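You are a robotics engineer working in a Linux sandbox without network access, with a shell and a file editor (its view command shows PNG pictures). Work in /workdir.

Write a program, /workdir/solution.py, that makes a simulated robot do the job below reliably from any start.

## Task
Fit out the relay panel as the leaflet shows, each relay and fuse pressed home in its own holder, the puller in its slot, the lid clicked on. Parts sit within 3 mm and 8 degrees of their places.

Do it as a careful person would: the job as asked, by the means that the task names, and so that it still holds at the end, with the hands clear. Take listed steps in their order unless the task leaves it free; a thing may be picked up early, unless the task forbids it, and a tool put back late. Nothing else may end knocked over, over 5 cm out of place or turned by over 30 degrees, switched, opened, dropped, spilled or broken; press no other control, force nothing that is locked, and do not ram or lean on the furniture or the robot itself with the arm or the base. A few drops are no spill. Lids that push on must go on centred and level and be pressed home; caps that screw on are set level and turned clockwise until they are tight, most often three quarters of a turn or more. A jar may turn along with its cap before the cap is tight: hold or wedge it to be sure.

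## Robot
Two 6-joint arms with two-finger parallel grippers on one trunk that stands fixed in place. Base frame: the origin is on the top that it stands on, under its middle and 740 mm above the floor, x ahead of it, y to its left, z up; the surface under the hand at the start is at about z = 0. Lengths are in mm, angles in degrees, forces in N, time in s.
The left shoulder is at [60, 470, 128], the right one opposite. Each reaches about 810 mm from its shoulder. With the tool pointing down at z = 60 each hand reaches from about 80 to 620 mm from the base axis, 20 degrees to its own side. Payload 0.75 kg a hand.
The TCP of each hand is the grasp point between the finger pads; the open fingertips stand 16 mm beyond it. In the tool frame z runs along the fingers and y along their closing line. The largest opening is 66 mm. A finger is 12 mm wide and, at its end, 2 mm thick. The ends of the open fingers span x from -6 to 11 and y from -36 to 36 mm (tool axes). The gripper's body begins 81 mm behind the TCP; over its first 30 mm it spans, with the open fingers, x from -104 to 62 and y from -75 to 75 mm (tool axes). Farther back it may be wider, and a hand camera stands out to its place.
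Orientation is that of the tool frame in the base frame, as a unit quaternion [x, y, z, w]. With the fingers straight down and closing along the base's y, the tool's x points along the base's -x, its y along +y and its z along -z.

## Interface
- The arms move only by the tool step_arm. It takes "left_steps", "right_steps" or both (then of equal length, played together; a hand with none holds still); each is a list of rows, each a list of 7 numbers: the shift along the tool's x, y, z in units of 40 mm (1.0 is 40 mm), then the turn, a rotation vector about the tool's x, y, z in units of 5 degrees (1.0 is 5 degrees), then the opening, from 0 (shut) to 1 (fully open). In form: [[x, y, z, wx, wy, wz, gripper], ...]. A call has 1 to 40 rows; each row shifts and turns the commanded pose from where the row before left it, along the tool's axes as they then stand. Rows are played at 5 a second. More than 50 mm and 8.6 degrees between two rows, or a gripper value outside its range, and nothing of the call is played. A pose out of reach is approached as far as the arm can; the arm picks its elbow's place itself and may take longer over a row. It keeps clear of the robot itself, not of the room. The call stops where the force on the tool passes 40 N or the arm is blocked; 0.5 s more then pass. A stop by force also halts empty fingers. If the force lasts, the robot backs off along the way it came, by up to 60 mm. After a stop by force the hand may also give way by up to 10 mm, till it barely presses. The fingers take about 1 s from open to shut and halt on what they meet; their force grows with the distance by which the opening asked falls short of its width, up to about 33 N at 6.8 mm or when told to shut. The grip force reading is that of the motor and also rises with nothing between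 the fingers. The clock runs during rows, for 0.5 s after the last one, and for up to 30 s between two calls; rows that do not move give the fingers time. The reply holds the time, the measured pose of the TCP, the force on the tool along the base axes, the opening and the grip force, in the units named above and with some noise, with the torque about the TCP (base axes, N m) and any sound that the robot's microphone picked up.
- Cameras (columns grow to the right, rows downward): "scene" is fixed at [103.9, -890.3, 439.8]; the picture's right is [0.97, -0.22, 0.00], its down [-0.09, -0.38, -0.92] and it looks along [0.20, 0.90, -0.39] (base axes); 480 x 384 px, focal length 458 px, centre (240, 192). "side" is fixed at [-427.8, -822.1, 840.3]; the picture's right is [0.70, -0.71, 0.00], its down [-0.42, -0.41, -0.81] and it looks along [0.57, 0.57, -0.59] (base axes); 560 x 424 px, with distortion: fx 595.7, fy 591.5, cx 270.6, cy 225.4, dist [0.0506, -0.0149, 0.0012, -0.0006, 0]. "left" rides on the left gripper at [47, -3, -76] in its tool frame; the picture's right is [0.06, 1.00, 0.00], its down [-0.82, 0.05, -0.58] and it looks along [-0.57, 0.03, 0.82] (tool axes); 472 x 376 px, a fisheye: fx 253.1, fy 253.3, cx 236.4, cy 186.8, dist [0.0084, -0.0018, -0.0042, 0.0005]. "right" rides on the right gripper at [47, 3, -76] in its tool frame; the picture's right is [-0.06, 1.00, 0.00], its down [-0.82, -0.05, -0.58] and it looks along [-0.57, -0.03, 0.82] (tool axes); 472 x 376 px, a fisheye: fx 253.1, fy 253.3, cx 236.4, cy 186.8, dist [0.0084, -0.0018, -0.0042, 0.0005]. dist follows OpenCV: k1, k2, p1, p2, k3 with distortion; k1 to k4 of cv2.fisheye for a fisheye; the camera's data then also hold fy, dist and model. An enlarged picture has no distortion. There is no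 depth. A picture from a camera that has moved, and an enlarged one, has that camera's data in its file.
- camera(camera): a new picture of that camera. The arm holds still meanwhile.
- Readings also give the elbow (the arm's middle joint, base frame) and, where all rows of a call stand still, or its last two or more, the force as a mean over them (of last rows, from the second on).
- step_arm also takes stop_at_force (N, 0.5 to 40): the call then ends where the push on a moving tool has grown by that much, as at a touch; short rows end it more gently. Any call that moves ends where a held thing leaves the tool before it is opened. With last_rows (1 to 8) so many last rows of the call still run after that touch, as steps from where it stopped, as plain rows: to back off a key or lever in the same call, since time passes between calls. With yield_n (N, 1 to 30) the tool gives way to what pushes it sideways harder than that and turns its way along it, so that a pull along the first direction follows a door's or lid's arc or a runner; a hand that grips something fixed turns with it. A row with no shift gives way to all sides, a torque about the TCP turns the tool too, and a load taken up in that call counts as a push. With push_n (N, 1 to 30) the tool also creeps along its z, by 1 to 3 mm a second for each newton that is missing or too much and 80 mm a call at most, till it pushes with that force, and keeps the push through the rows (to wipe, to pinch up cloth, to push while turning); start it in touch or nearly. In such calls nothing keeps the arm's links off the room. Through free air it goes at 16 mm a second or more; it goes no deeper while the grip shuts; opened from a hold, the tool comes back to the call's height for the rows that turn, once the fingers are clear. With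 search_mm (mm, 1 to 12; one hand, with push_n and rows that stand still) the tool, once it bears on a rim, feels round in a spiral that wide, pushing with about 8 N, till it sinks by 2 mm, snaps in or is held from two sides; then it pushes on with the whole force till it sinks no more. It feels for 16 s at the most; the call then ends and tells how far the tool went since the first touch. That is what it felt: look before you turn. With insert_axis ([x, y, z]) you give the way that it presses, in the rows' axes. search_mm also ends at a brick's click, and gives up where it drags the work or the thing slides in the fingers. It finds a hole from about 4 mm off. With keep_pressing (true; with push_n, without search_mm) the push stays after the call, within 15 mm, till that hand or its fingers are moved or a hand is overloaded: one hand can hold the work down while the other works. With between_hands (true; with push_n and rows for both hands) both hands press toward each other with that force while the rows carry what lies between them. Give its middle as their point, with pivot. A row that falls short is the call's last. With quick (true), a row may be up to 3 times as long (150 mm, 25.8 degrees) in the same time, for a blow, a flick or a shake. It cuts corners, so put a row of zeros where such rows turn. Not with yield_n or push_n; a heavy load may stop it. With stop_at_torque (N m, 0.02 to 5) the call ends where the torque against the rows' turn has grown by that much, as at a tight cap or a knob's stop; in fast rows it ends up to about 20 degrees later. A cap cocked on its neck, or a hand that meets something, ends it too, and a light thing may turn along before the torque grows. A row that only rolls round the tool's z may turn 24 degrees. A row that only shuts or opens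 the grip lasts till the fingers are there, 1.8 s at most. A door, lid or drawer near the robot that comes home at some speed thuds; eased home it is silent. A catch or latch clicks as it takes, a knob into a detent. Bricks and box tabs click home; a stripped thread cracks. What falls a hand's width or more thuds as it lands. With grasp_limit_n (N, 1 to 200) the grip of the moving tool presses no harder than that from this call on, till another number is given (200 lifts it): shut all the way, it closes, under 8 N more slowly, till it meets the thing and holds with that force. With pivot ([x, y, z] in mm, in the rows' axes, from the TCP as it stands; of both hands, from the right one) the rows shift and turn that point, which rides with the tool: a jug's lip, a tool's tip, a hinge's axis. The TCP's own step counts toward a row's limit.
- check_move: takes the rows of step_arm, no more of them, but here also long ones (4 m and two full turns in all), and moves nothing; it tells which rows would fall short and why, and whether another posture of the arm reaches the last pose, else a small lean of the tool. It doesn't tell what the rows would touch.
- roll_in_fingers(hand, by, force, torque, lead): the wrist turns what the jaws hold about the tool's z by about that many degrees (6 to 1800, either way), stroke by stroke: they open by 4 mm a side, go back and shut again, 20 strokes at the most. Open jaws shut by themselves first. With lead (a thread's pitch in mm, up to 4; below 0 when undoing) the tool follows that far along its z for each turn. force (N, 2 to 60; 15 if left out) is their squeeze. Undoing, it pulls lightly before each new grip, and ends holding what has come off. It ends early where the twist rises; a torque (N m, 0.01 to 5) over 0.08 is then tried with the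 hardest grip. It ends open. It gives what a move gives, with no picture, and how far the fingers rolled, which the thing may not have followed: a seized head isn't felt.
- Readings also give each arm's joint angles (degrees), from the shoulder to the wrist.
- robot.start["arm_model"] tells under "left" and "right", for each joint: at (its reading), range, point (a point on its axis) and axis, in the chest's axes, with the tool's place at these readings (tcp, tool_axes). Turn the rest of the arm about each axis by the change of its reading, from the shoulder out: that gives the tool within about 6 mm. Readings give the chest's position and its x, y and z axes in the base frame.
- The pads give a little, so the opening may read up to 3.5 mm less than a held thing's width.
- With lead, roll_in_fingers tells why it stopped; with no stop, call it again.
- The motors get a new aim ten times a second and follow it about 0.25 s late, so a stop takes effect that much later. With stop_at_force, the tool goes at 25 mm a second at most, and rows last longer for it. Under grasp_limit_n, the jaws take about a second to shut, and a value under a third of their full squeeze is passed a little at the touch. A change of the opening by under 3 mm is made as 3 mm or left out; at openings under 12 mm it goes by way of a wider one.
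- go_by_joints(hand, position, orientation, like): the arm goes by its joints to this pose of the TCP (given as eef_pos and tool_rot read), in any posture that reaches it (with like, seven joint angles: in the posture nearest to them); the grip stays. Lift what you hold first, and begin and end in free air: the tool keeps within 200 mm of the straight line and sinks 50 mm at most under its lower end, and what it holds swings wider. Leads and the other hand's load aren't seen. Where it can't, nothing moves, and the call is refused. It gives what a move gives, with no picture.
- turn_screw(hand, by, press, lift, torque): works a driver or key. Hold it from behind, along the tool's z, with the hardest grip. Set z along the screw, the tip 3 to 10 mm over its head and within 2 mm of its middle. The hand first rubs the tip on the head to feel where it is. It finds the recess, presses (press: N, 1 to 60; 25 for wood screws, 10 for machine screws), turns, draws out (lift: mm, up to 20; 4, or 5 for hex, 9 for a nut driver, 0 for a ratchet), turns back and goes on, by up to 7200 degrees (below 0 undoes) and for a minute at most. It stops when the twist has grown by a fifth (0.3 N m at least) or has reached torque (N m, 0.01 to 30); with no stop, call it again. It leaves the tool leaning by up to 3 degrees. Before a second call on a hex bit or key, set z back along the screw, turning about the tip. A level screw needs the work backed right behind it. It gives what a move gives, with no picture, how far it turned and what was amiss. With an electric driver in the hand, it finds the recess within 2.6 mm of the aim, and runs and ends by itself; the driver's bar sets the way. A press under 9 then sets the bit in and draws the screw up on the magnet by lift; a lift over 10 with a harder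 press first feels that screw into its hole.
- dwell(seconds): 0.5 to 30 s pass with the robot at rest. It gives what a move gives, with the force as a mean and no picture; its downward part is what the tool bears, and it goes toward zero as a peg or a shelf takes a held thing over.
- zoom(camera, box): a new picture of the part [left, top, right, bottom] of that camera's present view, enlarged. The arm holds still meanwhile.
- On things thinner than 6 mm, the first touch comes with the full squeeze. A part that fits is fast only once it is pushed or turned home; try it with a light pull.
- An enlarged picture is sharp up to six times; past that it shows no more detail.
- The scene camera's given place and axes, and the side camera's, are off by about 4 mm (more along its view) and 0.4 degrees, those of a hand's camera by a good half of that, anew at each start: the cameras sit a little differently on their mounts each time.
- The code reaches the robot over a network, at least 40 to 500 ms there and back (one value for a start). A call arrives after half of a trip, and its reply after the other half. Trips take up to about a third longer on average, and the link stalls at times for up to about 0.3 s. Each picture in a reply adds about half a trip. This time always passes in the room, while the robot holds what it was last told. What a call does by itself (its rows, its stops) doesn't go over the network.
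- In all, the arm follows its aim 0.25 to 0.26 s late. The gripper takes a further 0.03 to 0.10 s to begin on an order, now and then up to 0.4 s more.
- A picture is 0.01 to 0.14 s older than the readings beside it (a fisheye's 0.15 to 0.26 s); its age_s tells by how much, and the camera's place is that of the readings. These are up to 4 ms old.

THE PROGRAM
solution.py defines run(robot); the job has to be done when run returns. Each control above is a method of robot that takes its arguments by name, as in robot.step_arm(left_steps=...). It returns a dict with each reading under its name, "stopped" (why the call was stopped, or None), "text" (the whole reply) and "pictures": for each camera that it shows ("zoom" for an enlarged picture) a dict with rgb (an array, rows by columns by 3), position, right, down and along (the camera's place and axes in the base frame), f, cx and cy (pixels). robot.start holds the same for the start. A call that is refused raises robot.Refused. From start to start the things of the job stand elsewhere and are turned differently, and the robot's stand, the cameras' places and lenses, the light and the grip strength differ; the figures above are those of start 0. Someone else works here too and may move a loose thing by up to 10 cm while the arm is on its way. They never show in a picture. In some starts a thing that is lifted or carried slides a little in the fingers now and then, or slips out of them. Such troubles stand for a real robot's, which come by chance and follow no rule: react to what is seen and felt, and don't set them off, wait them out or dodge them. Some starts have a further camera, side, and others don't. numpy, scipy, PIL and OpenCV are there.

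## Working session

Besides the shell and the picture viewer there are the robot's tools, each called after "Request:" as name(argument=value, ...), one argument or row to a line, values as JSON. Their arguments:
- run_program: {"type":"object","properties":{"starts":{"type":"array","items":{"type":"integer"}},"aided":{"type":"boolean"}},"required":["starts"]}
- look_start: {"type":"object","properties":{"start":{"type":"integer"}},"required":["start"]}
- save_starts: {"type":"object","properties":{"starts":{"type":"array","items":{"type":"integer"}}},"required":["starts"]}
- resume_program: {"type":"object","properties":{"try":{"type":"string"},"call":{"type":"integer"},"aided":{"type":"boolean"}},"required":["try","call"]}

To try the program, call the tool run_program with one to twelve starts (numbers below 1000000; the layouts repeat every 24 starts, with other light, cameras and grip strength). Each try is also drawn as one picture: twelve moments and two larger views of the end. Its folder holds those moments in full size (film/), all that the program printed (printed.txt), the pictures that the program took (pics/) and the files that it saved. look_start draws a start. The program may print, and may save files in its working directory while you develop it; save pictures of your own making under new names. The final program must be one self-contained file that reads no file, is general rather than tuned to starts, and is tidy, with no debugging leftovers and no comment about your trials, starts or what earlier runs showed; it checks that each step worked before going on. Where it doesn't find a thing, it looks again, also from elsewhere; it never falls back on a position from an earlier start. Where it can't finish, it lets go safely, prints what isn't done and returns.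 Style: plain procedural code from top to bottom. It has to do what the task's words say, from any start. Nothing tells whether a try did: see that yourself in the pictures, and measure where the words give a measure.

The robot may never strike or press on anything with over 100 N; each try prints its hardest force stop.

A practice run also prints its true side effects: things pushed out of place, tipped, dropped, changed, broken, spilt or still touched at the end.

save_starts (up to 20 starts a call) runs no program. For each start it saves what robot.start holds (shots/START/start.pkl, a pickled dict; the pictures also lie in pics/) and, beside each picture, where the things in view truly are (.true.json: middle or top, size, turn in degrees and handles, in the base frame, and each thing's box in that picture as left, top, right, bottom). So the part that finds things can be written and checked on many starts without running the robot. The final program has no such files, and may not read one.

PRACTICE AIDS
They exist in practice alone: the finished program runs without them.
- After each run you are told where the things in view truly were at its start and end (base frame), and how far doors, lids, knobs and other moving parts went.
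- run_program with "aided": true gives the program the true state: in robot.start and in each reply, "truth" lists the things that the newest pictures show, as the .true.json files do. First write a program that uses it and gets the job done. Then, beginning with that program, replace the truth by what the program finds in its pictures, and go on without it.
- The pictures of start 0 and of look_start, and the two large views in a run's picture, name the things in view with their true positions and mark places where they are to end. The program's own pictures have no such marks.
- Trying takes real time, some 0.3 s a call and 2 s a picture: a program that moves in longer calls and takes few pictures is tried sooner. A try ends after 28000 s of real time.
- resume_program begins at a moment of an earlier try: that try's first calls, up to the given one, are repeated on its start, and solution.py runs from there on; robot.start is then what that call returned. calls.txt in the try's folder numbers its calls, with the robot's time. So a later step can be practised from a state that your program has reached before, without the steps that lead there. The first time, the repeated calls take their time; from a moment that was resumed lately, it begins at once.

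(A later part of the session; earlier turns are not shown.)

```bash
cd /workdir/dev; cat src/10_geom.py src/20_arm.py
```

```text
import cv2
import numpy as np
from scipy import ndimage
from scipy.optimize import least_squares
from scipy.spatial.transform import Rotation

# ---------------------------------------------------------------- geometry

HANDS = ("right", "left")
SIDE = {"left": 1.0, "right": -1.0}
UPPER_ARM, UPPER_BEND, FOREARM, WRIST_TO_TCP = 305.94, np.radians(11.31), 300.0, 199.75
JOINT_LOW = np.radians([-100, -102, 18, -173, 11, -173])
JOINT_HIGH = np.radians([75.7, 68, 178, 173, 124.5, 173])
JOINT_RESERVE = np.array([1.2, 3, 14, 5, 4.5, 5])
TIP = np.array([0, 0, 16.0])
LENS = np.array([47.0, 0, -76])
WRIST = np.array([0, 0, -WRIST_TO_TCP])
DOWN = np.diag([-1.0, 1, -1])
UP = np.array([0, 0, 1.0])


def rx(a):
    c, s = np.cos(a), np.sin(a)
    return np.array([[1, 0, 0], [0, c, -s], [0, s, c]])


def ry(a):
    c, s = np.cos(a), np.sin(a)
    return np.array([[c, 0, s], [0, 1, 0], [-s, 0, c]])


def rz(a):
    c, s = np.cos(a), np.sin(a)
    return np.array([[c, -s, 0], [s, c, 0], [0, 0, 1]])


def pose(R, p):
    T = np.eye(4)
    T[:3, :3], T[:3, 3] = R, p
    return T


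def inv(T):
    return pose(T[:3, :3].T, -T[:3, :3].T @ T[:3, 3])


def apply(T, points):
    return np.asarray(points, float) @ T[:3, :3].T + T[:3, 3]


def shifted(T, by):
    return pose(T[:3, :3], T[:3, 3] + by)


def twist(v):
    """The pose of a shift (mm) and a rotation vector (degrees)."""
    return pose(cv2.Rodrigues(np.radians(v[3:6]))[0], v[:3])


def twist_about(point, v):
    T = twist(v)
    return shifted(T, point - T[:3, :3] @ point)


def turn_of(R):
    """The rotation vector of R in degrees."""
    return np.degrees(cv2.Rodrigues(np.ascontiguousarray(R[:3, :3]))[0][:, 0])


def twist_of(T):
    return np.r_[T[:3, 3], turn_of(T)]


def between(A, B, share):
    turn = twist(np.r_[0, 0, 0, turn_of(A[:3, :3].T @ B[:3, :3]) * share])
    return shifted(A @ turn, (B[:3, 3] - A[:3, 3]) * share)


def tool_turn(yaw, tilt, lean=0.0):
    """Tool axes: yaw is the heading of its -x, tilt lifts the camera side, lean lifts one finger."""
    return rz(np.radians(yaw)) @ ry(np.radians(tilt)) @ rx(np.radians(lean)) @ DOWN


def shoulder(hand):
    return np.array([60, 470 * SIDE[hand], 128.0])


def chain(hand, q):
    """The joints' axes, a point on each, and the tool's pose."""
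    m = -SIDE[hand]
    waist = rz(m * q[0])
    fore = waist @ ry(q[1] + q[2])
    root = shoulder(hand)
    elbow = root + (waist @ ry(q[1] + UPPER_BEND))[:, 2] * UPPER_ARM
    wrist = elbow + fore[:, 2] * FOREARM
    rolled = fore @ rz(m * q[3])
    R = rolled @ ry(q[4]) @ rz(m * q[5])
    axes = np.array([m * UP, waist[:, 1], waist[:, 1], m * fore[:, 2], rolled[:, 1], m * R[:, 2]])
    return axes, np.array([root, root, elbow, wrist, wrist, wrist]), pose(R, wrist + R[:, 2] * WRIST_TO_TCP)


def forward(hand, q):
    return chain(hand, q)[2]


def inverse(hand, T):
    """Joint angles for the tool pose T, elbow up; NaN if it is too far."""
    m = -SIDE[hand]
    w = T[:3, 3] - T[:3, 2] * WRIST_TO_TCP - shoulder(hand)
    c = (w @ w - UPPER_ARM ** 2 - FOREARM ** 2) / (2 * UPPER_ARM * FOREARM)
    if abs(c) > 1:
        return np.full(6, np.nan)
    waist, bend = np.arctan2(w[1], w[0]), np.arccos(c)
    upper = np.arctan2(np.hypot(w[0], w[1]), w[2]) - np.arctan2(FOREARM * np.sin(bend), UPPER_ARM + FOREARM * c)
    M = (rz(waist) @ ry(upper + bend)).T @ T[:3, :3]
    return np.array([m * waist, upper - UPPER_BEND, bend + UPPER_BEND, m * np.arctan2(M[1, 2], M[0, 2]),
                     np.arccos(np.clip(M[2, 2], -1, 1)), m * np.arctan2(M[2, 1], -M[2, 0])])


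def lever(hand, q, point):
    """How a point of the tool moves with each joint (3 x 6, mm per radian)."""
    axes, roots, _ = chain(hand, q)
    return np.cross(axes, point - roots).T


def project(picture, points):
    """Pixels of points given in the camera's own frame."""
    X = np.asarray(points, float)
    k = picture.get("dist")
    if picture.get("model") == "fisheye":
        r = np.hypot(X[..., 0], X[..., 1]) + 1e-9
        t = np.arctan2(r, X[..., 2])
        t2 = t * t
        s = t * (1 + t2 * (k[0] + t2 * (k[1] + t2 * (k[2] + t2 * k[3])))) / r
        x, y = X[..., 0] * s, X[..., 1] * s
    else:
        z = np.maximum(X[..., 2], 1e-3)
        x, y = X[..., 0] / z, X[..., 1] / z
    return np.stack([picture["cx"] - 0.5 + picture["f"] * x,
                     picture["cy"] - 0.5 + picture.get("fy", picture["f"]) * y], -1)


def sample(image, pixels):
    uv = pixels.astype(np.float32)
    return cv2.remap(image, uv[..., 0], uv[..., 1], cv2.INTER_LINEAR, borderMode=cv2.BORDER_REPLICATE)


def inside(picture, pixels, margin=0):
    rows, columns = picture["rgb"].shape[:2]
    u, v = pixels[..., 0], pixels[..., 1]
    return (u >= margin) & (u <= columns - 1 - margin) & (v >= margin) & (v <= rows - 1 - margin)


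def stated_camera(picture):
    u, _, v = np.linalg.svd(np.stack([picture["right"], picture["down"], picture["along"]], 1))
    return pose(u @ v, picture["position"])


# ---------------------------------------------------------------- arms
# Poses are true ones. The errors of each arm's joints, camera mount and foot are learned from the
# panel, and each joint trails its command by a sag and a friction band that are fed forward.

STIFFNESS = np.array([110, 250, 150, 45, 75, 15.0])
ERROR_SPREAD = np.array([3, 3, 3, 3, 3, 3, 2.5, 2.5, 2.5, 0.35, 0.35, 0.35, 4, 4, 3, 0.3, 0.3, 0.01])
ARM = {}
LINK = {}


def read_pose(reply, hand):
    return pose(Rotation.from_quat(reply[hand + "_tool_rot"]).as_matrix(), reply[hand + "_eef_pos"])


def note(reply):
    for hand in HANDS:
        arm = ARM[hand]
        arm["q"] = inverse(hand, read_pose(reply, hand))
        arm["width"] = reply[hand + "_grip_width"]
        arm["force"] = np.array(reply.get(hand + "_mean force", reply[hand + "_contact_force"]))
    LINK["clock"] = reply["clock"]
    for line in reply["text"].split("\n"):
        if line.startswith("heard:"):
            LINK["heard"] += line.replace(",", " ").split()[1:]
    return reply


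def wake_arms(robot):
    LINK.update(robot=robot, heard=[])
    for hand in HANDS:
        T = read_pose(robot.start, hand)
        lens = robot.start["pictures"][hand]
        ARM[hand] = dict(bias=np.zeros(6), grip=1.0, lens=lens, camera=inv(T) @ stated_camera(lens))
        set_errors(hand, np.zeros(18))
    note(robot.start)
    for hand in HANDS:
        resync(hand)


def set_errors(hand, errors):
    ARM[hand].update(errors=errors, offsets=np.radians(errors[:6]), foot=twist_about(shoulder(hand), errors[12:]),
                     mount=twist_about(LENS, errors[6:12]) @ ARM[hand]["camera"])


def joints_for(hand, T):
    return inverse(hand, inv(ARM[hand]["foot"]) @ T) - ARM[hand]["offsets"]


def tool_at(hand, q=None):
    return ARM[hand]["foot"] @ forward(hand, (ARM[hand]["q"] if q is None else q) + ARM[hand]["offsets"])


def within_limits(q, spare=0.0):
    return bool(np.all(q > JOINT_LOW + np.radians(spare)) and np.all(q < JOINT_HIGH - np.radians(spare)))


def lag(hand, q, way):
    """How far the command has to lead the joints when they last moved the given way."""
    axes, roots, T = chain(hand, q)
    load = np.zeros(6)
    for mass, place, carried_by in ((1.0, roots[3] + 100 * T[:3, 2], 6), (0.8, roots[3], 3), (0.5, roots[2], 2)):
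        load[:carried_by] += mass * 9.81e-3 * (np.cross(axes, place - roots) @ -UP)[:carried_by]
    sag = -load * [0, 0.123, 0.107, 0.49, 0.22, 0]
    band = np.array([0.3, 0.08, 0.08, 0.13, 0.13, 0.24]) + np.abs(load) * [0, 0.072, 0.072, 0, 0, 0]
    return np.radians(sag + band * way) + ARM[hand]["bias"]


def row_between(A, B, grip):
    step = inv(A) @ B
    return [float(v) for v in (*step[:3, 3] / 40, *turn_of(step) / 5, grip)]


def lose_track(hand):
    """Guesses the arm's command from where it stands."""
    arm = ARM[hand]
    q = np.clip(arm["q"] + lag(hand, arm["q"], 0.0), JOINT_LOW, JOINT_HIGH)
    arm.update(command=forward(hand, q), known=False, aim=arm["q"], way=np.zeros(6))


def resync(hand):
    """Makes the arm's command known by giving it an absolute one at the place where it stands."""
    robot, arm = LINK["robot"], ARM[hand]
    lose_track(hand)
    try:
        note(robot.go_by_joints(hand=hand, position=arm["command"][:3, 3].tolist(),
                                orientation=Rotation.from_matrix(arm["command"][:3, :3]).as_quat().tolist(),
                                like=np.degrees(np.insert(arm["q"], 2, 0)).tolist()))
    except robot.Refused:
        say("REFUSED resync")  # dev
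        return
    arm["known"] = True


def play(hand, commands, rest=0, **options):
    """Sends commanded poses as rows; tells whether all were played."""
    robot, arm = LINK["robot"], ARM[hand]
    commands = list(commands) + [commands[-1] if len(commands) else arm["command"]] * rest
    for first in range(0, len(commands), 40):
        part = [arm["command"]] + commands[first:first + 40]
        rows = [row_between(A, B, arm["grip"]) for A, B in zip(part, part[1:])]
        try:
            reply = note(robot.step_arm(**{hand + "_steps": rows}, **options))
        except robot.Refused:
            say("REFUSED", traceback.format_exc()[-200:])  # dev
            return False
        arm["command"] = part[-1]
        if reply["stopped"] or "out of reach" in reply["text"]:
            lose_track(hand)
            if reply["stopped"]:
                arm["command"] = read_pose(reply, hand)
            return False
    return True


def follow(hand, path, rest=1, free=True, push=None, **options):
    """Runs along joint angles, one row each. In free air the lag that is left over is learned."""
    arm = ARM[hand]
    if not np.all(np.isfinite(path)):
        return False
    commands = []
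    last = arm["q"] if free else arm["aim"]
    for k, q in enumerate(path):
        moved = np.abs(q - last) > np.radians(0.03)
        arm["way"] = np.where(moved, np.sign(q - last), arm["way"])
        last = np.where(moved, q, last)
        extra = 0.0 if push is None else push * (k + 1) / len(path)
        commands.append(forward(hand, q + lag(hand, q, arm["way"]) + extra))
    arm["aim"] = path[-1]
    smooth, previous = [], arm["command"]
    for T in commands:
        step = inv(previous) @ T
        count = int(max(np.linalg.norm(step[:3, 3]) / 49, np.linalg.norm(turn_of(step)) / 8.5)) + 1
        smooth += [between(previous, T, (i + 1) / count) for i in range(count)]
        previous = T
    done = play(hand, smooth, rest, **options)
    if done and free:
        arm["bias"] = np.clip(arm["bias"] + 0.25 * (path[-1] - arm["q"]), -0.01, 0.01)
    return done


def relax(hand):
    """Commands the arm to where it stands, so that it presses on nothing."""
    for _ in range(2):
        ARM[hand].update(aim=ARM[hand]["q"], way=np.zeros(6))
        follow(hand, [ARM[hand]["q"]], free=False)


def joint_path(hand, start, goal, step=36.0, turn=6.8):
    """Rows along a straight line in joint space, slowing toward the end."""
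    shares = np.linspace(0, 1, 13)
    poses = [forward(hand, start + (goal - start) * s) for s in shares]
    rows = np.cumsum([0] + [max(np.linalg.norm(B[:3, 3] - A[:3, 3]) / step, np.linalg.norm(turn_of(inv(A) @ B)) / turn,
                                1e-6) for A, B in zip(poses, poses[1:])])
    marks = np.linspace(0, rows[-1], int(rows[-1] + 0.4) + 2)[1:]
    if rows[-1] > 1.5:
        marks = np.insert(marks, -1, marks[-1] - 0.25)
    return [start + (goal - start) * s for s in np.interp(marks, rows, shares)]


def line_path(hand, start, goal, step=15.0):
    count = int(max(np.linalg.norm(goal[:3, 3] - start[:3, 3]) / step, np.linalg.norm(turn_of(inv(start) @ goal)) / 5)) + 1
    return [joints_for(hand, between(start, goal, (i + 1) / count)) for i in range(count)]


def go_line(hand, T, step=15.0, **options):
    return follow(hand, line_path(hand, tool_at(hand), T, step), **options)


def miss(hand, T, point=TIP):
    return apply(tool_at(hand), point) - apply(T, point)


def beyond(values, slack):
    return values - np.clip(values, -slack, slack)


def nudge(hand, T, point, down, lead=0.0, slack=0.0):
    """One small step down. The wrist, which has the least friction, swings a point of the tool toward its place."""
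    command = ARM[hand]["command"]
    reach = np.radians(np.cross(command[:3, :2].T, command[:3, :3] @ (point - WRIST)))
    aside = np.clip(-0.75 * beyond(miss(hand, T, point)[:2], slack), -2, 2)
    swing = np.linalg.solve(reach[:, :2] @ reach[:, :2].T + 0.8 * np.eye(2), reach[:, :2] @ aside)
    righting = np.clip(-0.5 * beyond(turn_of(inv(T) @ tool_at(hand)), np.array([1.5, 1.5, 0.1]) + slack), -0.5, 0.5)
    command = command @ twist_about(WRIST, np.r_[0, 0, 0, swing, 0]) @ twist_about(point, np.r_[0, 0, 0, righting])
    joints = inverse(hand, shifted(command, -UP * max(down + swing @ reach[:, 2], 0))) + lead
    return bool(np.all(np.isfinite(joints))) and play(hand, [forward(hand, joints)])


def bearing(hand):
    return ARM[hand]["force"][2] > 6.5


def creep(hand, T, point, height, within, stride=3.5):
    """Lowers a point of the tool in small steps till it stands so high over its place, or bears on something."""
    for _ in range(int(abs(miss(hand, T, point)[2] - height) / stride) + 12):
        off = miss(hand, T, point)
        if off[2] - height < 0.5 and np.linalg.norm(off[:2]) < within:
            return True
        if not nudge(hand, T, point, min(0.7 * (off[2] - height), stride)) or bearing(hand):
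            return False
    return bool(np.all(np.abs(miss(hand, T, point) - UP * height) < 2.0))


def pressing(hand, q, point, force):
    """The lead of the joints that makes a point of the tool press straight down with a force."""
    return lever(hand, q, apply(forward(hand, q), point)).T @ (-UP * force) / 1000 / STIFFNESS


def set_grip(hand, opening, rest=1, **options):
    """Opens the fingers to so many mm."""
    ARM[hand]["grip"] = float(np.clip(opening / 66.0, 0, 1))
    play(hand, [], rest, **options)
    return ARM[hand]["width"]


def camera_of(picture):
    return tool_at(picture["hand"], picture["q"]) @ ARM[picture["hand"]]["mount"]


def photo(hand, target=None, span=None):
    """A picture of the hand's camera: all of it, or enlarged to so many mm around a point."""
    robot, arm = LINK["robot"], ARM[hand]
    if target is None:
        picture = robot.camera(camera=hand)["pictures"][hand]
    else:
        point = apply(inv(tool_at(hand) @ arm["mount"]), target)
        rows, columns = arm["lens"]["rgb"].shape[:2]
        half = int(np.clip(arm["lens"]["f"] * span / np.linalg.norm(point) / 2, 36, 150))
        u, v = np.clip(project(arm["lens"], point), half, [columns - half, rows - half]).astype(int).tolist()
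        picture = robot.zoom(camera=hand, box=[u - half, v - half, u + half, v + half])["pictures"]["zoom"]
    turn = stated_camera(picture)[:3, :3] @ arm["camera"][:3, :3].T
    arm["q"] = inverse(hand, pose(turn, forward(hand, arm["q"])[:3, 3]))
    return dict(picture, hand=hand, q=arm["q"], opening=arm["width"])
```

```bash
cd /workdir/dev; cat src/30_panel.py src/35_kinds.py src/40_room.py
```

```text
# ---------------------------------------------------------------- the panel
# Panel frame: origin in the middle of its top, x away from the robot, y to the left.

PANEL_HEIGHT, COLLAR_HEIGHT = 34.0, 3.45
RIM = {"cube": (31.3, 31.3), "micro": (26.2, 18.6), "maxi": (12.2, 32.6), "mini": (22.2, 8.5), "puller": (11.6, 15.1)}
PRINT_X = {"cube": 17.3, "micro": 19.75, "maxi": -15.1, "mini": -55.2}

# name, kind, place on the panel, the label printed by it and that label's height and width
HOLDERS = [
    ("black relay", "cube", (38, 84), "FAN", (5.8, 14.9)),
    ("yellow relay", "cube", (38, 37), "GLOW", (5.6, 23.3)),
    ("grey relay", "cube", (38, -10), "PUMP", (5.8, 21.7)),
    ("small brown relay", "micro", (38, -51), "HORN", (4.6, 17.5)),
    ("small blue relay", "micro", (38, -88), "LAMP", (4.7, 17.9)),
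    ("large blue fuse", "maxi", (-4, 82), "60 A", (5.6, 15.0)),
    ("large orange fuse", "maxi", (-4, 36), "40 A", (5.6, 14.9)),
    ("large red fuse", "maxi", (-4, -10), "50 A", (5.6, 14.9)),
    ("large green fuse", "maxi", (-4, -56), "30 A", (5.6, 14.9)),
    ("small orange fuse", "mini", (-39, 92), "5", (5.4, 4.5)),
    ("small red fuse", "mini", (-39, 69), "10", (5.4, 7.4)),
    ("small blue fuse", "mini", (-39, 46), "15", (5.8, 7.8)),
    ("small yellow fuse", "mini", (-39, 23), "20", (5.4, 8.2)),
    ("small red fuse", "mini", (-39, 0), "10", (5.4, 7.4)),
    ("small green fuse", "mini", (-39, -23), "30", (5.2, 8.2)),
    ("small white fuse", "mini", (-39, -46), "25", (5.4, 8.2)),
    ("small blue fuse", "mini", (-39, -69), "15", (5.8, 7.8)),
    ("small purple fuse", "mini", (-39, -92), "3", (5.2, 4.5)),
    ("fuse puller", "puller", (-4, -94), "", None),
]
PANEL = {}


def mark_template(size, text, blur, cell):
    """What a holder's rim or a printed label looks like from above."""
    half = [int(np.ceil((s / 2 + (1.0 if text else 1.5)) / cell)) for s in size]
    X, Y = np.meshgrid(*[(np.arange(8 * n + 4) - 4 * n - 1.5) * cell / 4 for n in half], indexing="ij")
    if text:
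        sheet = np.zeros((120, 420), np.uint8)
        cv2.putText(sheet, text, (20, 90), cv2.FONT_HERSHEY_SIMPLEX, 3, 255, 12, cv2.LINE_AA)
        x, y, w, h = cv2.boundingRect(sheet)
        image = sample(sheet, np.stack([x + w / 2 - 0.5 + Y * w / size[1], y + h / 2 - 0.5 + X * h / size[0]], -1)) / 255
    else:
        image = np.abs(np.maximum(np.abs(X) - size[0] / 2, np.abs(Y) - size[1] / 2)) < 1.0
    image = cv2.resize(image.astype(np.float32), (2 * half[1] + 1, 2 * half[0] + 1), interpolation=cv2.INTER_AREA)
    return cv2.GaussianBlur(image, (0, 0), blur / cell, borderType=cv2.BORDER_CONSTANT)


def draw_panel():
    """Templates of the single marks, and a rough one of the whole top."""
    marks, whole = [], np.zeros((131, 221), np.float32)
    for index, (_, kind, (x, y), text, size) in enumerate(HOLDERS):
        found = [((x, y, COLLAR_HEIGHT), RIM[kind], "")]
        if text:
            found.append(((PRINT_X[kind], y + (0.0 if text[0] == "1" or kind in ("cube", "micro") else 0.2), 0), size, text))
        for place, extent, words in found:
            marks.append(dict(holder=index, place=np.array(place), text=words, image=mark_template(extent, words, 0.5, 0.25)))
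            small = mark_template(extent, words, 0.8, 1.0) * (1.0 if words else 0.5)
            i, j = round(65 - place[0]) - small.shape[0] // 2, round(110 - place[1]) - small.shape[1] // 2
            whole[i:i + small.shape[0], j:j + small.shape[1]] += small
    PANEL.update(marks=marks, whole=whole - cv2.GaussianBlur(whole, (0, 0), 3), sights=[], filled={})


def peak(scores):
    """The best score and its place, to a fraction of a cell, from the middle of the array."""
    _, best, _, (j, i) = cv2.minMaxLoc(scores)
    if not (0 < i < scores.shape[0] - 1 and 0 < j < scores.shape[1] - 1):
        return -1.0, np.zeros(2)
    fine = [0.5 * (a - b) / (a - 2 * best + b - 1e-9)
            for a, b in (scores[[i - 1, i + 1], j], scores[i, [j - 1, j + 1]])]
    return best, np.array([i, j]) + fine - (np.array(scores.shape) - 1) / 2


def plan_view(picture, image, to_camera, middle, shape, cell):
    """The image laid on a level plane: rows run along -x, columns along -y."""
    X, Y = np.meshgrid(*[-(np.arange(n) - (n - 1) / 2) * cell for n in shape], indexing="ij")
    return sample(image, project(picture, apply(to_camera, np.stack([X, Y, 0 * X], -1) + middle)))


def brightness(picture):
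    return np.sqrt(picture["rgb"].mean(2, dtype=np.float32))


def rough_panel(picture, C, reach, turns, heights):
    """Corrects a camera pose in the panel's frame by matching the whole top."""
    grey, whole = brightness(picture), PANEL["whole"]
    best = (-np.inf, C)
    for height in heights:
        for turn in turns:
            tried = twist([0, 0, height, 0, 0, turn]) @ C
            view = plan_view(picture, grey, inv(tried), (0, 0, 1), np.array(whole.shape) + 2 * reach, 1.0)
            view = np.clip(view - cv2.GaussianBlur(view, (0, 0), 3), -1, 1)
            score, place = peak(cv2.matchTemplate(view, whole, cv2.TM_CCORR))
            if score > best[0]:
                best = (score, shifted(tried, [*place, 0]))
    return best[1]


def fine_panel(picture, C, reaches=(6, 4, 2.5), spread=(25, 5), least=5):
    """Fits a camera pose in the panel's frame to the marks; gives it, how many agree, and its covariance."""
    grey, scale, first = brightness(picture), 253 / picture["f"], C
    for reach in reaches:
        to_camera, places, pixels = inv(C), [], []
        for mark in PANEL["marks"]:
            covered = not mark["text"] and mark["holder"] in PANEL["filled"]
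            if covered or not inside(picture, project(picture, apply(to_camera, mark["place"])), 5):
                continue
            view = plan_view(picture, grey, to_camera, mark["place"], np.array(mark["image"].shape) + int(8 * reach), 0.25)
            score, place = peak(cv2.matchTemplate(view, mark["image"], cv2.TM_CCOEFF_NORMED))
            if score > (0.55 if mark["text"] else 0.35):
                places.append(mark["place"])
                pixels.append(project(picture, apply(to_camera, mark["place"] - [*place * 0.25, 0])))
        if len(places) < least:
            return first, 0, None

        def misfit(v):
            seen = project(picture, apply(inv(twist(v) @ C), places))
            return np.r_[scale * (seen - pixels).ravel(), 0.25 * twist_of(twist(v) @ C @ inv(first)) / np.repeat(spread, 3)]

        fit = least_squares(misfit, np.zeros(6), loss="cauchy", f_scale=(reach / 3.2) ** 1.7, max_nfev=12)
        C = twist(fit.x) @ C
    agreed = int(np.sum(np.hypot(*fit.fun[:-6].reshape(-1, 2).T) < 0.6))
    return C, agreed, np.linalg.inv(fit.jac.T @ fit.jac + 1e-6 * np.eye(6)) * 0.25 ** 2


def sight_panel(picture, reach=0, turns=range(-6, 7, 2), least=12):
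    """The camera's pose in the panel's frame, kept for the calibration; None if the panel doesn't show."""
    C = inv(PANEL["pose"]) @ camera_of(picture)
    if reach:
        C = rough_panel(picture, C, reach, turns, (-10, 0, 10))
    C, agreed, covariance = fine_panel(picture, C)
    if agreed < least:
        return None
    whiten = np.linalg.inv(np.linalg.cholesky(covariance + np.diag([0.15] * 3 + [0.05] * 3) ** 2))
    PANEL["sights"].append(dict(hand=picture["hand"], q=picture["q"], seen=inv(C), whiten=whiten))
    return C


def calibrate():
    """Fits both arms' errors and the panel's place and turn to all sightings."""
    def misfit(v):
        PANEL["pose"] = twist([v[0], v[1], PANEL_HEIGHT, 0, 0, v[2]])
        for hand, errors in zip(HANDS, v[3:].reshape(2, -1)):
            set_errors(hand, errors)
        off = [s["whiten"] @ twist_of(inv(PANEL["pose"]) @ camera_of(s) @ s["seen"]) for s in PANEL["sights"]]
        return np.r_[np.ravel(off), v[3:] / np.tile(ERROR_SPREAD, 2)]

    v = np.r_[twist_of(PANEL["pose"])[[0, 1, 5]], ARM[HANDS[0]]["errors"], ARM[HANDS[1]]["errors"]]
    for step in range(5):
        off = misfit(v)
        if step in (0, 2):
            slopes = np.array([(misfit(v + nudge) - off) / 0.01 for nudge in 0.01 * np.eye(len(v))])
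        weight = 1 / np.hypot(1, off / 2.5) if step else 1.0
        v = v - np.linalg.solve(slopes * weight @ slopes.T, slopes @ (weight * off))
    return misfit(v)

# ---------------------------------------------------------------- the parts
# Part frame: origin under the middle of the body, z from the blades to the head, x along the blades' width.
# The lid's body is its handle, and its shell hangs where the others have blades.
#   blades  their width, how far their middles stand from the axis in x and in y, and their length
#   blob    the radius of the part's patch on the map
#   hold    the height at which the pads take it; axes: those of its axes that may lie between them
#   seat    the height of its origin over the panel's top when it is home
#   way     how far it sinks from the first touch; short: how much of that is left to the fingertips
#   held    how much of the way may be left when it is let go
#   aim     how well it is centred before it is lowered
#   probe   the force that may bear on it before it is known to have entered; push: the force after that

KINDS = {
    "cube": dict(body=(28, 28, 25), round=1.2, blades=(6.6, 7.2, 7.1, 10.2), blob=13.0, hold=12.0, axes=(0, 1),
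                 seat=0, way=10.2, short=2.0, held=5.6, aim=0.6, probe=10, push=30),
    "micro": dict(body=(23, 15.5, 25), round=1.4, blades=(6.3, 5, 2.8, 10.2), blob=11.0, hold=12.0, axes=(0, 1),
                  seat=0, way=10.2, short=2.0, held=5.6, aim=0.6, probe=10, push=30),
    "maxi": dict(body=(29.2, 8.9, 21.6), round=0.6, blades=(8.2, 8.2, 0, 12.8), blob=11.5, hold=12.0, axes=(0,),
                 seat=0, way=12.8, short=2.5, held=7.0, aim=0.6, probe=10, push=30),
    "mini": dict(body=(19.1, 5.0, 12.3), round=0.5, blades=(5.3, 4.65, 0, 6.6), blob=6.5, hold=7.5, axes=(0,),
                 seat=0, way=6.6, short=2.8, held=3.6, aim=0.55, probe=14, push=26),
    "puller": dict(body=(12, 8, 36), round=0.5, blades=(0, 0, 0, 0), blob=6.0, hold=25.0, axes=(0, 1),
                   seat=-12, way=15.45, short=0.3, held=2.5, aim=0.7, probe=8, push=10),
    "lid": dict(body=(60, 11.6, 23), round=1.0, blades=(0, 116, 67.6, 36), blob=20.0, hold=12.0, axes=(1,),
                seat=30, way=6.0, short=-1.0, held=3.3, aim=0.9, probe=10, push=30),
}
HUES = {"red": (0, 9), "orange": (15, 11), "brown": (13, 7), "yellow": (40, 12), "green": (124, 35),
        "blue": (233, 18), "purple": (272, 20), "wood": (26, 9)}
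PAD = np.array([3.2, 0, 12.5])


def lattice(xs, ys, zs):
    return np.stack(np.meshgrid(xs, ys, zs, indexing="ij"), -1).reshape(-1, 3).astype(float)


def colour_of(name):
    return {"fuse puller": "white", "lid": "red"}.get(name) or name.split()[-2]


def blade_block(kind):
    width, x, y, length = KINDS[kind]["blades"]
    return x + width / 2, y + 0.4, length


def part_points(kind):
    (w, t, body), (x, y, length) = KINDS[kind]["body"], blade_block(kind)
    xs, ys = [np.linspace(-half, half, int(half / 12) + 2) for half in (x, y)]
    return np.concatenate([lattice([-w / 2, 0, w / 2], [-t / 2, t / 2], [0, body]), lattice(xs, ys, [-length, 0])])


def middle_of(kind, T):
    return apply(T, UP * KINDS[kind]["body"][2] / 2)


def holder_pose(index, half_turns=0):
    """The pose of a part that is home; no index means the lid."""
    kind, place = ("lid", (0, 0)) if index is None else HOLDERS[index][1:3]
    turn = np.pi * (half_turns + 0.5 * (kind not in ("micro", "mini")))
    return PANEL["pose"] @ pose(rz(turn), [*place, KINDS[kind]["seat"]])


# ---------------------------------------------------------------- keeping clear
# Everything on the table is a box: a pose and half sizes.

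TABLE_END, TABLE_BACK = 598.0, 710.0
ROOM = {}
PARTS = []


def box(frame, low, high):
    low, high = np.array(low, float), np.array(high, float)
    return frame @ shifted(np.eye(4), (low + high) / 2), (high - low) / 2


def furnish():
    """Puts the robot's own body and the panel into the room."""
    P, base = PANEL["pose"], np.eye(4)
    ROOM.update(
        body=[box(pose(ry(np.radians(-20)), 0), (-30, -30, 0), (30, 30, 600)), box(base, (-45, -45, 0), (45, 45, 45))]
        + [box(base, (-10, y - 70, 0), (130, y + 70, 170)) for y in (470, -470)]
        + [box(pose(rz(turn), [60, y, 0]), (-100, -42, 0), (100, 42, 20)) for y in (470, -470) for turn in np.arange(4) * np.pi / 4],
        panel=[box(P, (-68, -116, -34), (68, 116, -6)), box(P, (-64, -112, -6), (64, 112, COLLAR_HEIGHT))],
        plate=[box(P, (-74.5, -145, -34), (74.5, 145, -28))],
        bolts=[box(P, (x - 5.5, y - 5.5, -28), (x + 5.5, y + 5.5, -24)) for x in (-60, 60) for y in (-133, 133)],
        glands=[box(P, (68, y - 8, -26), (84, y + 8, -9)) for y in (70, 35, -61)])


def finger_section(z):
    """The finger's x range, and its inner and outer face counted from the pad, at a height along the tool."""
    back = 16 - z
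    return (max(-1.8 - 0.38 * back, -27), 8.2 + 0.21 * back if back < 52 else 28), (0.05 * back, min(2 + 0.35 * back, 25))


def finger_points():
    points = []
    for z in (16, 13, 10, 6, 2, -3, -8, -14, -20, -28, -36, -44, -52, -62, -72):
        xs, ys = finger_section(z)
        points += [lattice(np.linspace(*xs, 4), ys, [z]), lattice(xs, [np.mean(ys)], [z])]
    return np.concatenate(points)


FINGER = finger_points()
PALM = np.concatenate([
    lattice([-27, 0, 27], np.linspace(-75, 75, 9), [-79, -100]),
    lattice([62], [-10, 10], [-82]), lattice([52], [-10, 10], [-70]), lattice([40], [-10, 10], [-79]),
    lattice([-101], [-23, 0, 23], [-96]), lattice([-111], [-23, 0, 23], [-118]), lattice([-80], [-23, 0, 23], [-105, -130]),
    lattice([-60], [-23, 23], [-113]),
    [[45 * np.cos(a), 45 * np.sin(a), z] for a in np.arange(8) * np.pi / 4 for z in (-135, -175, -220)]])


def hand_points(opening):
    half = FINGER + [0, opening / 2, 0]
    return np.concatenate([half, half * [1, -1, 1], PALM])


def part_boxes(part):
    """The boxes of a part, or one that surely holds it if only its place is known."""
    (w, t, body), (x, y, length) = KINDS[part["kind"]]["body"], blade_block(part["kind"])
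    if part["pose"] is None:
        half, height = body / 2 + 0.7 * length + 3, w if part["kind"] == "micro" else t
        return [box(shifted(np.eye(4), part["place"]), (-half, -half, -t / 2), (half, half, height - t / 2 + 2))]
    return [box(part["pose"], (-w / 2, -t / 2, 0), (w / 2, t / 2, body)), box(part["pose"], (-x, -y, -length), (x, y, 0))]


def arm_boxes(hand, q):
    _, roots, _ = chain(hand, q + ARM[hand]["offsets"])
    T, boxes = tool_at(hand, q), []
    for low, high in zip(roots[1:3], roots[2:4]):
        axes = np.linalg.svd([high - low])[2].T
        boxes.append((pose(axes, (low + high) / 2), np.array([175, 40, 40.0])))
    return boxes + [box(T, (-27, -45, -79), (28, 45, 16)), box(T, (-30, -75, -135), (30, 75, -79)),
                    box(T, (-111, -25, -135), (62, 25, -70)), box(T, (-45, -45, -235), (45, 45, -135))]


def obstacles(without=None, more=(), loose=True):
    boxes = [b for group in ROOM.values() for b in group] + list(more)
    for part in PARTS if loose else []:
        if part is not without and part["place"] is not None:
            boxes += part_boxes(part)
    frames = np.array([inv(frame) for frame, _ in boxes])
    return frames[:, :3, :3], frames[:, :3, 3], np.array([half for _, half in boxes])


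def box_distance(local, half):
    out = np.abs(local) - half
    return np.linalg.norm(np.maximum(out, 0), axis=-1) + np.minimum(out.max(-1), 0)


def distances(points, boxes, within=60.0):
    """Each point's distance to the nearest box, up to a limit."""
    R, t, half = boxes
    middle = (points.min(0) + points.max(0)) / 2
    near = box_distance(R @ middle + t, half) < np.linalg.norm(points.max(0) - middle) + within
    if not near.any():
        return np.full(len(points), within)
    local = points @ R[near].transpose(0, 2, 1) + t[near, None]
    return np.minimum(box_distance(local, half[near, None]).min(0), within)


def from_foot(hand, points):
    """How far points lie outside the eight-sided room that the robot keeps free around an arm's foot."""
    x, y, z = np.moveaxis(np.abs(points - shoulder(hand) * [1, 1, 0]), -1, 0)
    return np.maximum.reduce([x - 106, y - 100, 0.707 * (x + y) - 110, z - 85])


def foot_room(hand, q, points):
    return from_foot(hand, apply(forward(hand, q), points)).min()


def clearance(hand, q, boxes, points, margins=0.0):
    """How near the tool's points and the arm come to the boxes, the table, or walls that may stand around it."""
    _, roots, T = chain(hand, q + ARM[hand]["offsets"])
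    tool = apply(ARM[hand]["foot"] @ T, points)
    forearm = np.linspace(roots[2], roots[3], 8)
    return min((np.minimum(distances(tool, boxes), tool[:, 2]) - margins).min(), distances(forearm, boxes, 110).min() - 50,
               foot_room(hand, q, points) + 2 if from_foot(hand, T[:3, 3]) < 150 else np.inf,
               TABLE_END - np.abs(tool[:, 1]).max(), TABLE_END - 45 - np.abs(forearm[:, 1]).max(), TABLE_BACK - tool[:, 0].max())


def way_to(hand, goal, boxes, points, margin):
    """Joint angles to pass through so that the hand keeps clear of everything; None if there is no such way."""
    start = ARM[hand]["q"]
    ends = [(q, tool_at(hand, q)[:3, 3], clearance(hand, q, boxes, points)) for q in (start, goal)]

    def is_clear(a, b):
        for q in joint_path(hand, a, b, 20, 5):
            here = tool_at(hand, q)[:3, 3]
            needed = min([margin] + [room - 1 + 0.15 * np.linalg.norm(here - place) for _, place, room in ends])
            if clearance(hand, q, boxes, points) < needed:
                return False
        return True

    def raised(q, by):
        T = tool_at(hand, q)
        for inward in (0, 0.5, 1.5):
            toward = (shoulder(hand) - T[:3, 3]) * [1, 1, 0]
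            above = joints_for(hand, shifted(T, by * (UP + inward * toward / np.linalg.norm(toward))))
            if within_limits(above):
                return above
        return q

    if ends[1][2] < -3:
        return None
    home = home_joints(hand)
    routes = [[goal]]
    for by in (40, 90, 160):
        first, last = raised(start, by), raised(goal, by)
        routes += [[first, goal], [last, goal], [first, last, goal]]
    routes += [[first, home, last, goal], [home, goal]]
    for route in routes:
        if all(is_clear(a, b) for a, b in zip([start] + route, route)):
            return route
    return None


def other_than(hand):
    return HANDS[1 - HANDS.index(hand)]


def travel(hand, T, held=None, rest=1, margin=22.0, beside=False):
    """Takes the hand through free air to a pose, beside the other arm or with that one sent home first."""
    goal, other = joints_for(hand, T), other_than(hand)
    if not within_limits(goal):
        return False
    if not ARM[hand]["known"]:
        resync(hand)
    if not beside and not go_home(other) and go_home(hand, held):
        go_home(other)
    points = hand_points(max(ARM[hand]["width"], 66 * ARM[hand]["grip"]))
    if held is not None:
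        points = np.concatenate([points, apply(held["in_hand"], part_points(held["kind"]))])
    route = way_to(hand, goal, obstacles(held, arm_boxes(other, ARM[other]["q"])), points, margin)
    if route is None:
        return False
    path = [q for a, b in zip([ARM[hand]["q"]] + route, route) for q in joint_path(hand, a, b)]
    return follow(hand, path, rest)


def home_joints(hand):
    return joints_for(hand, pose(DOWN, [290, 450 * SIDE[hand], 250]))


def go_home(hand, held=None):
    home = home_joints(hand)
    return np.abs(ARM[hand]["q"] - home)[:3].max() < 0.1 or travel(hand, tool_at(hand, home), held, rest=0, beside=True)


def viewing(target, R, distance, aim=(-0.66, 0, 0.75)):
    """The tool pose that has the target so far before the camera, just beyond the fingertips."""
    return pose(R, np.asarray(target) - R @ (np.array(aim) * distance + LENS))


def go_to_view(hand, target, distance, unlike=(), slant=0.0):
    """Puts the camera over a point, as nearly upright (or at the given slant) as the arm and the room allow."""
    boxes, points, choices = obstacles(), hand_points(66), []
    ARM[hand]["grip"] = 1.0
    for yaw in range(0, 360, 20):
        for tilt in (-10, 5, 20, 32, 42, 55):
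            for lean in (0, -20, 20):
                for far in (1.0, 1.4):
                    T = viewing(target, tool_turn(yaw, tilt, lean), distance * far)
                    q = joints_for(hand, T)
                    if within_limits(q, JOINT_RESERVE + 2):
                        ray = (apply(T, LENS) - target) / (distance * far)
                        cost = abs(np.degrees(np.arccos(min(ray[2], 1))) - slant) + 50 * (far - 1)
                        cost += 0.25 * np.degrees(np.abs(q - ARM[hand]["q"])).max()
                        cost += sum(max(0, 80 - 200 * np.linalg.norm(ray - seen)) for seen in unlike)
                        choices.append((cost, len(choices), T, q, ray))
    for _, _, T, q, ray in sorted(choices)[:150]:
        if clearance(hand, q, boxes, points) > 24 and travel(hand, T, rest=2):
            return ray
    return None
```

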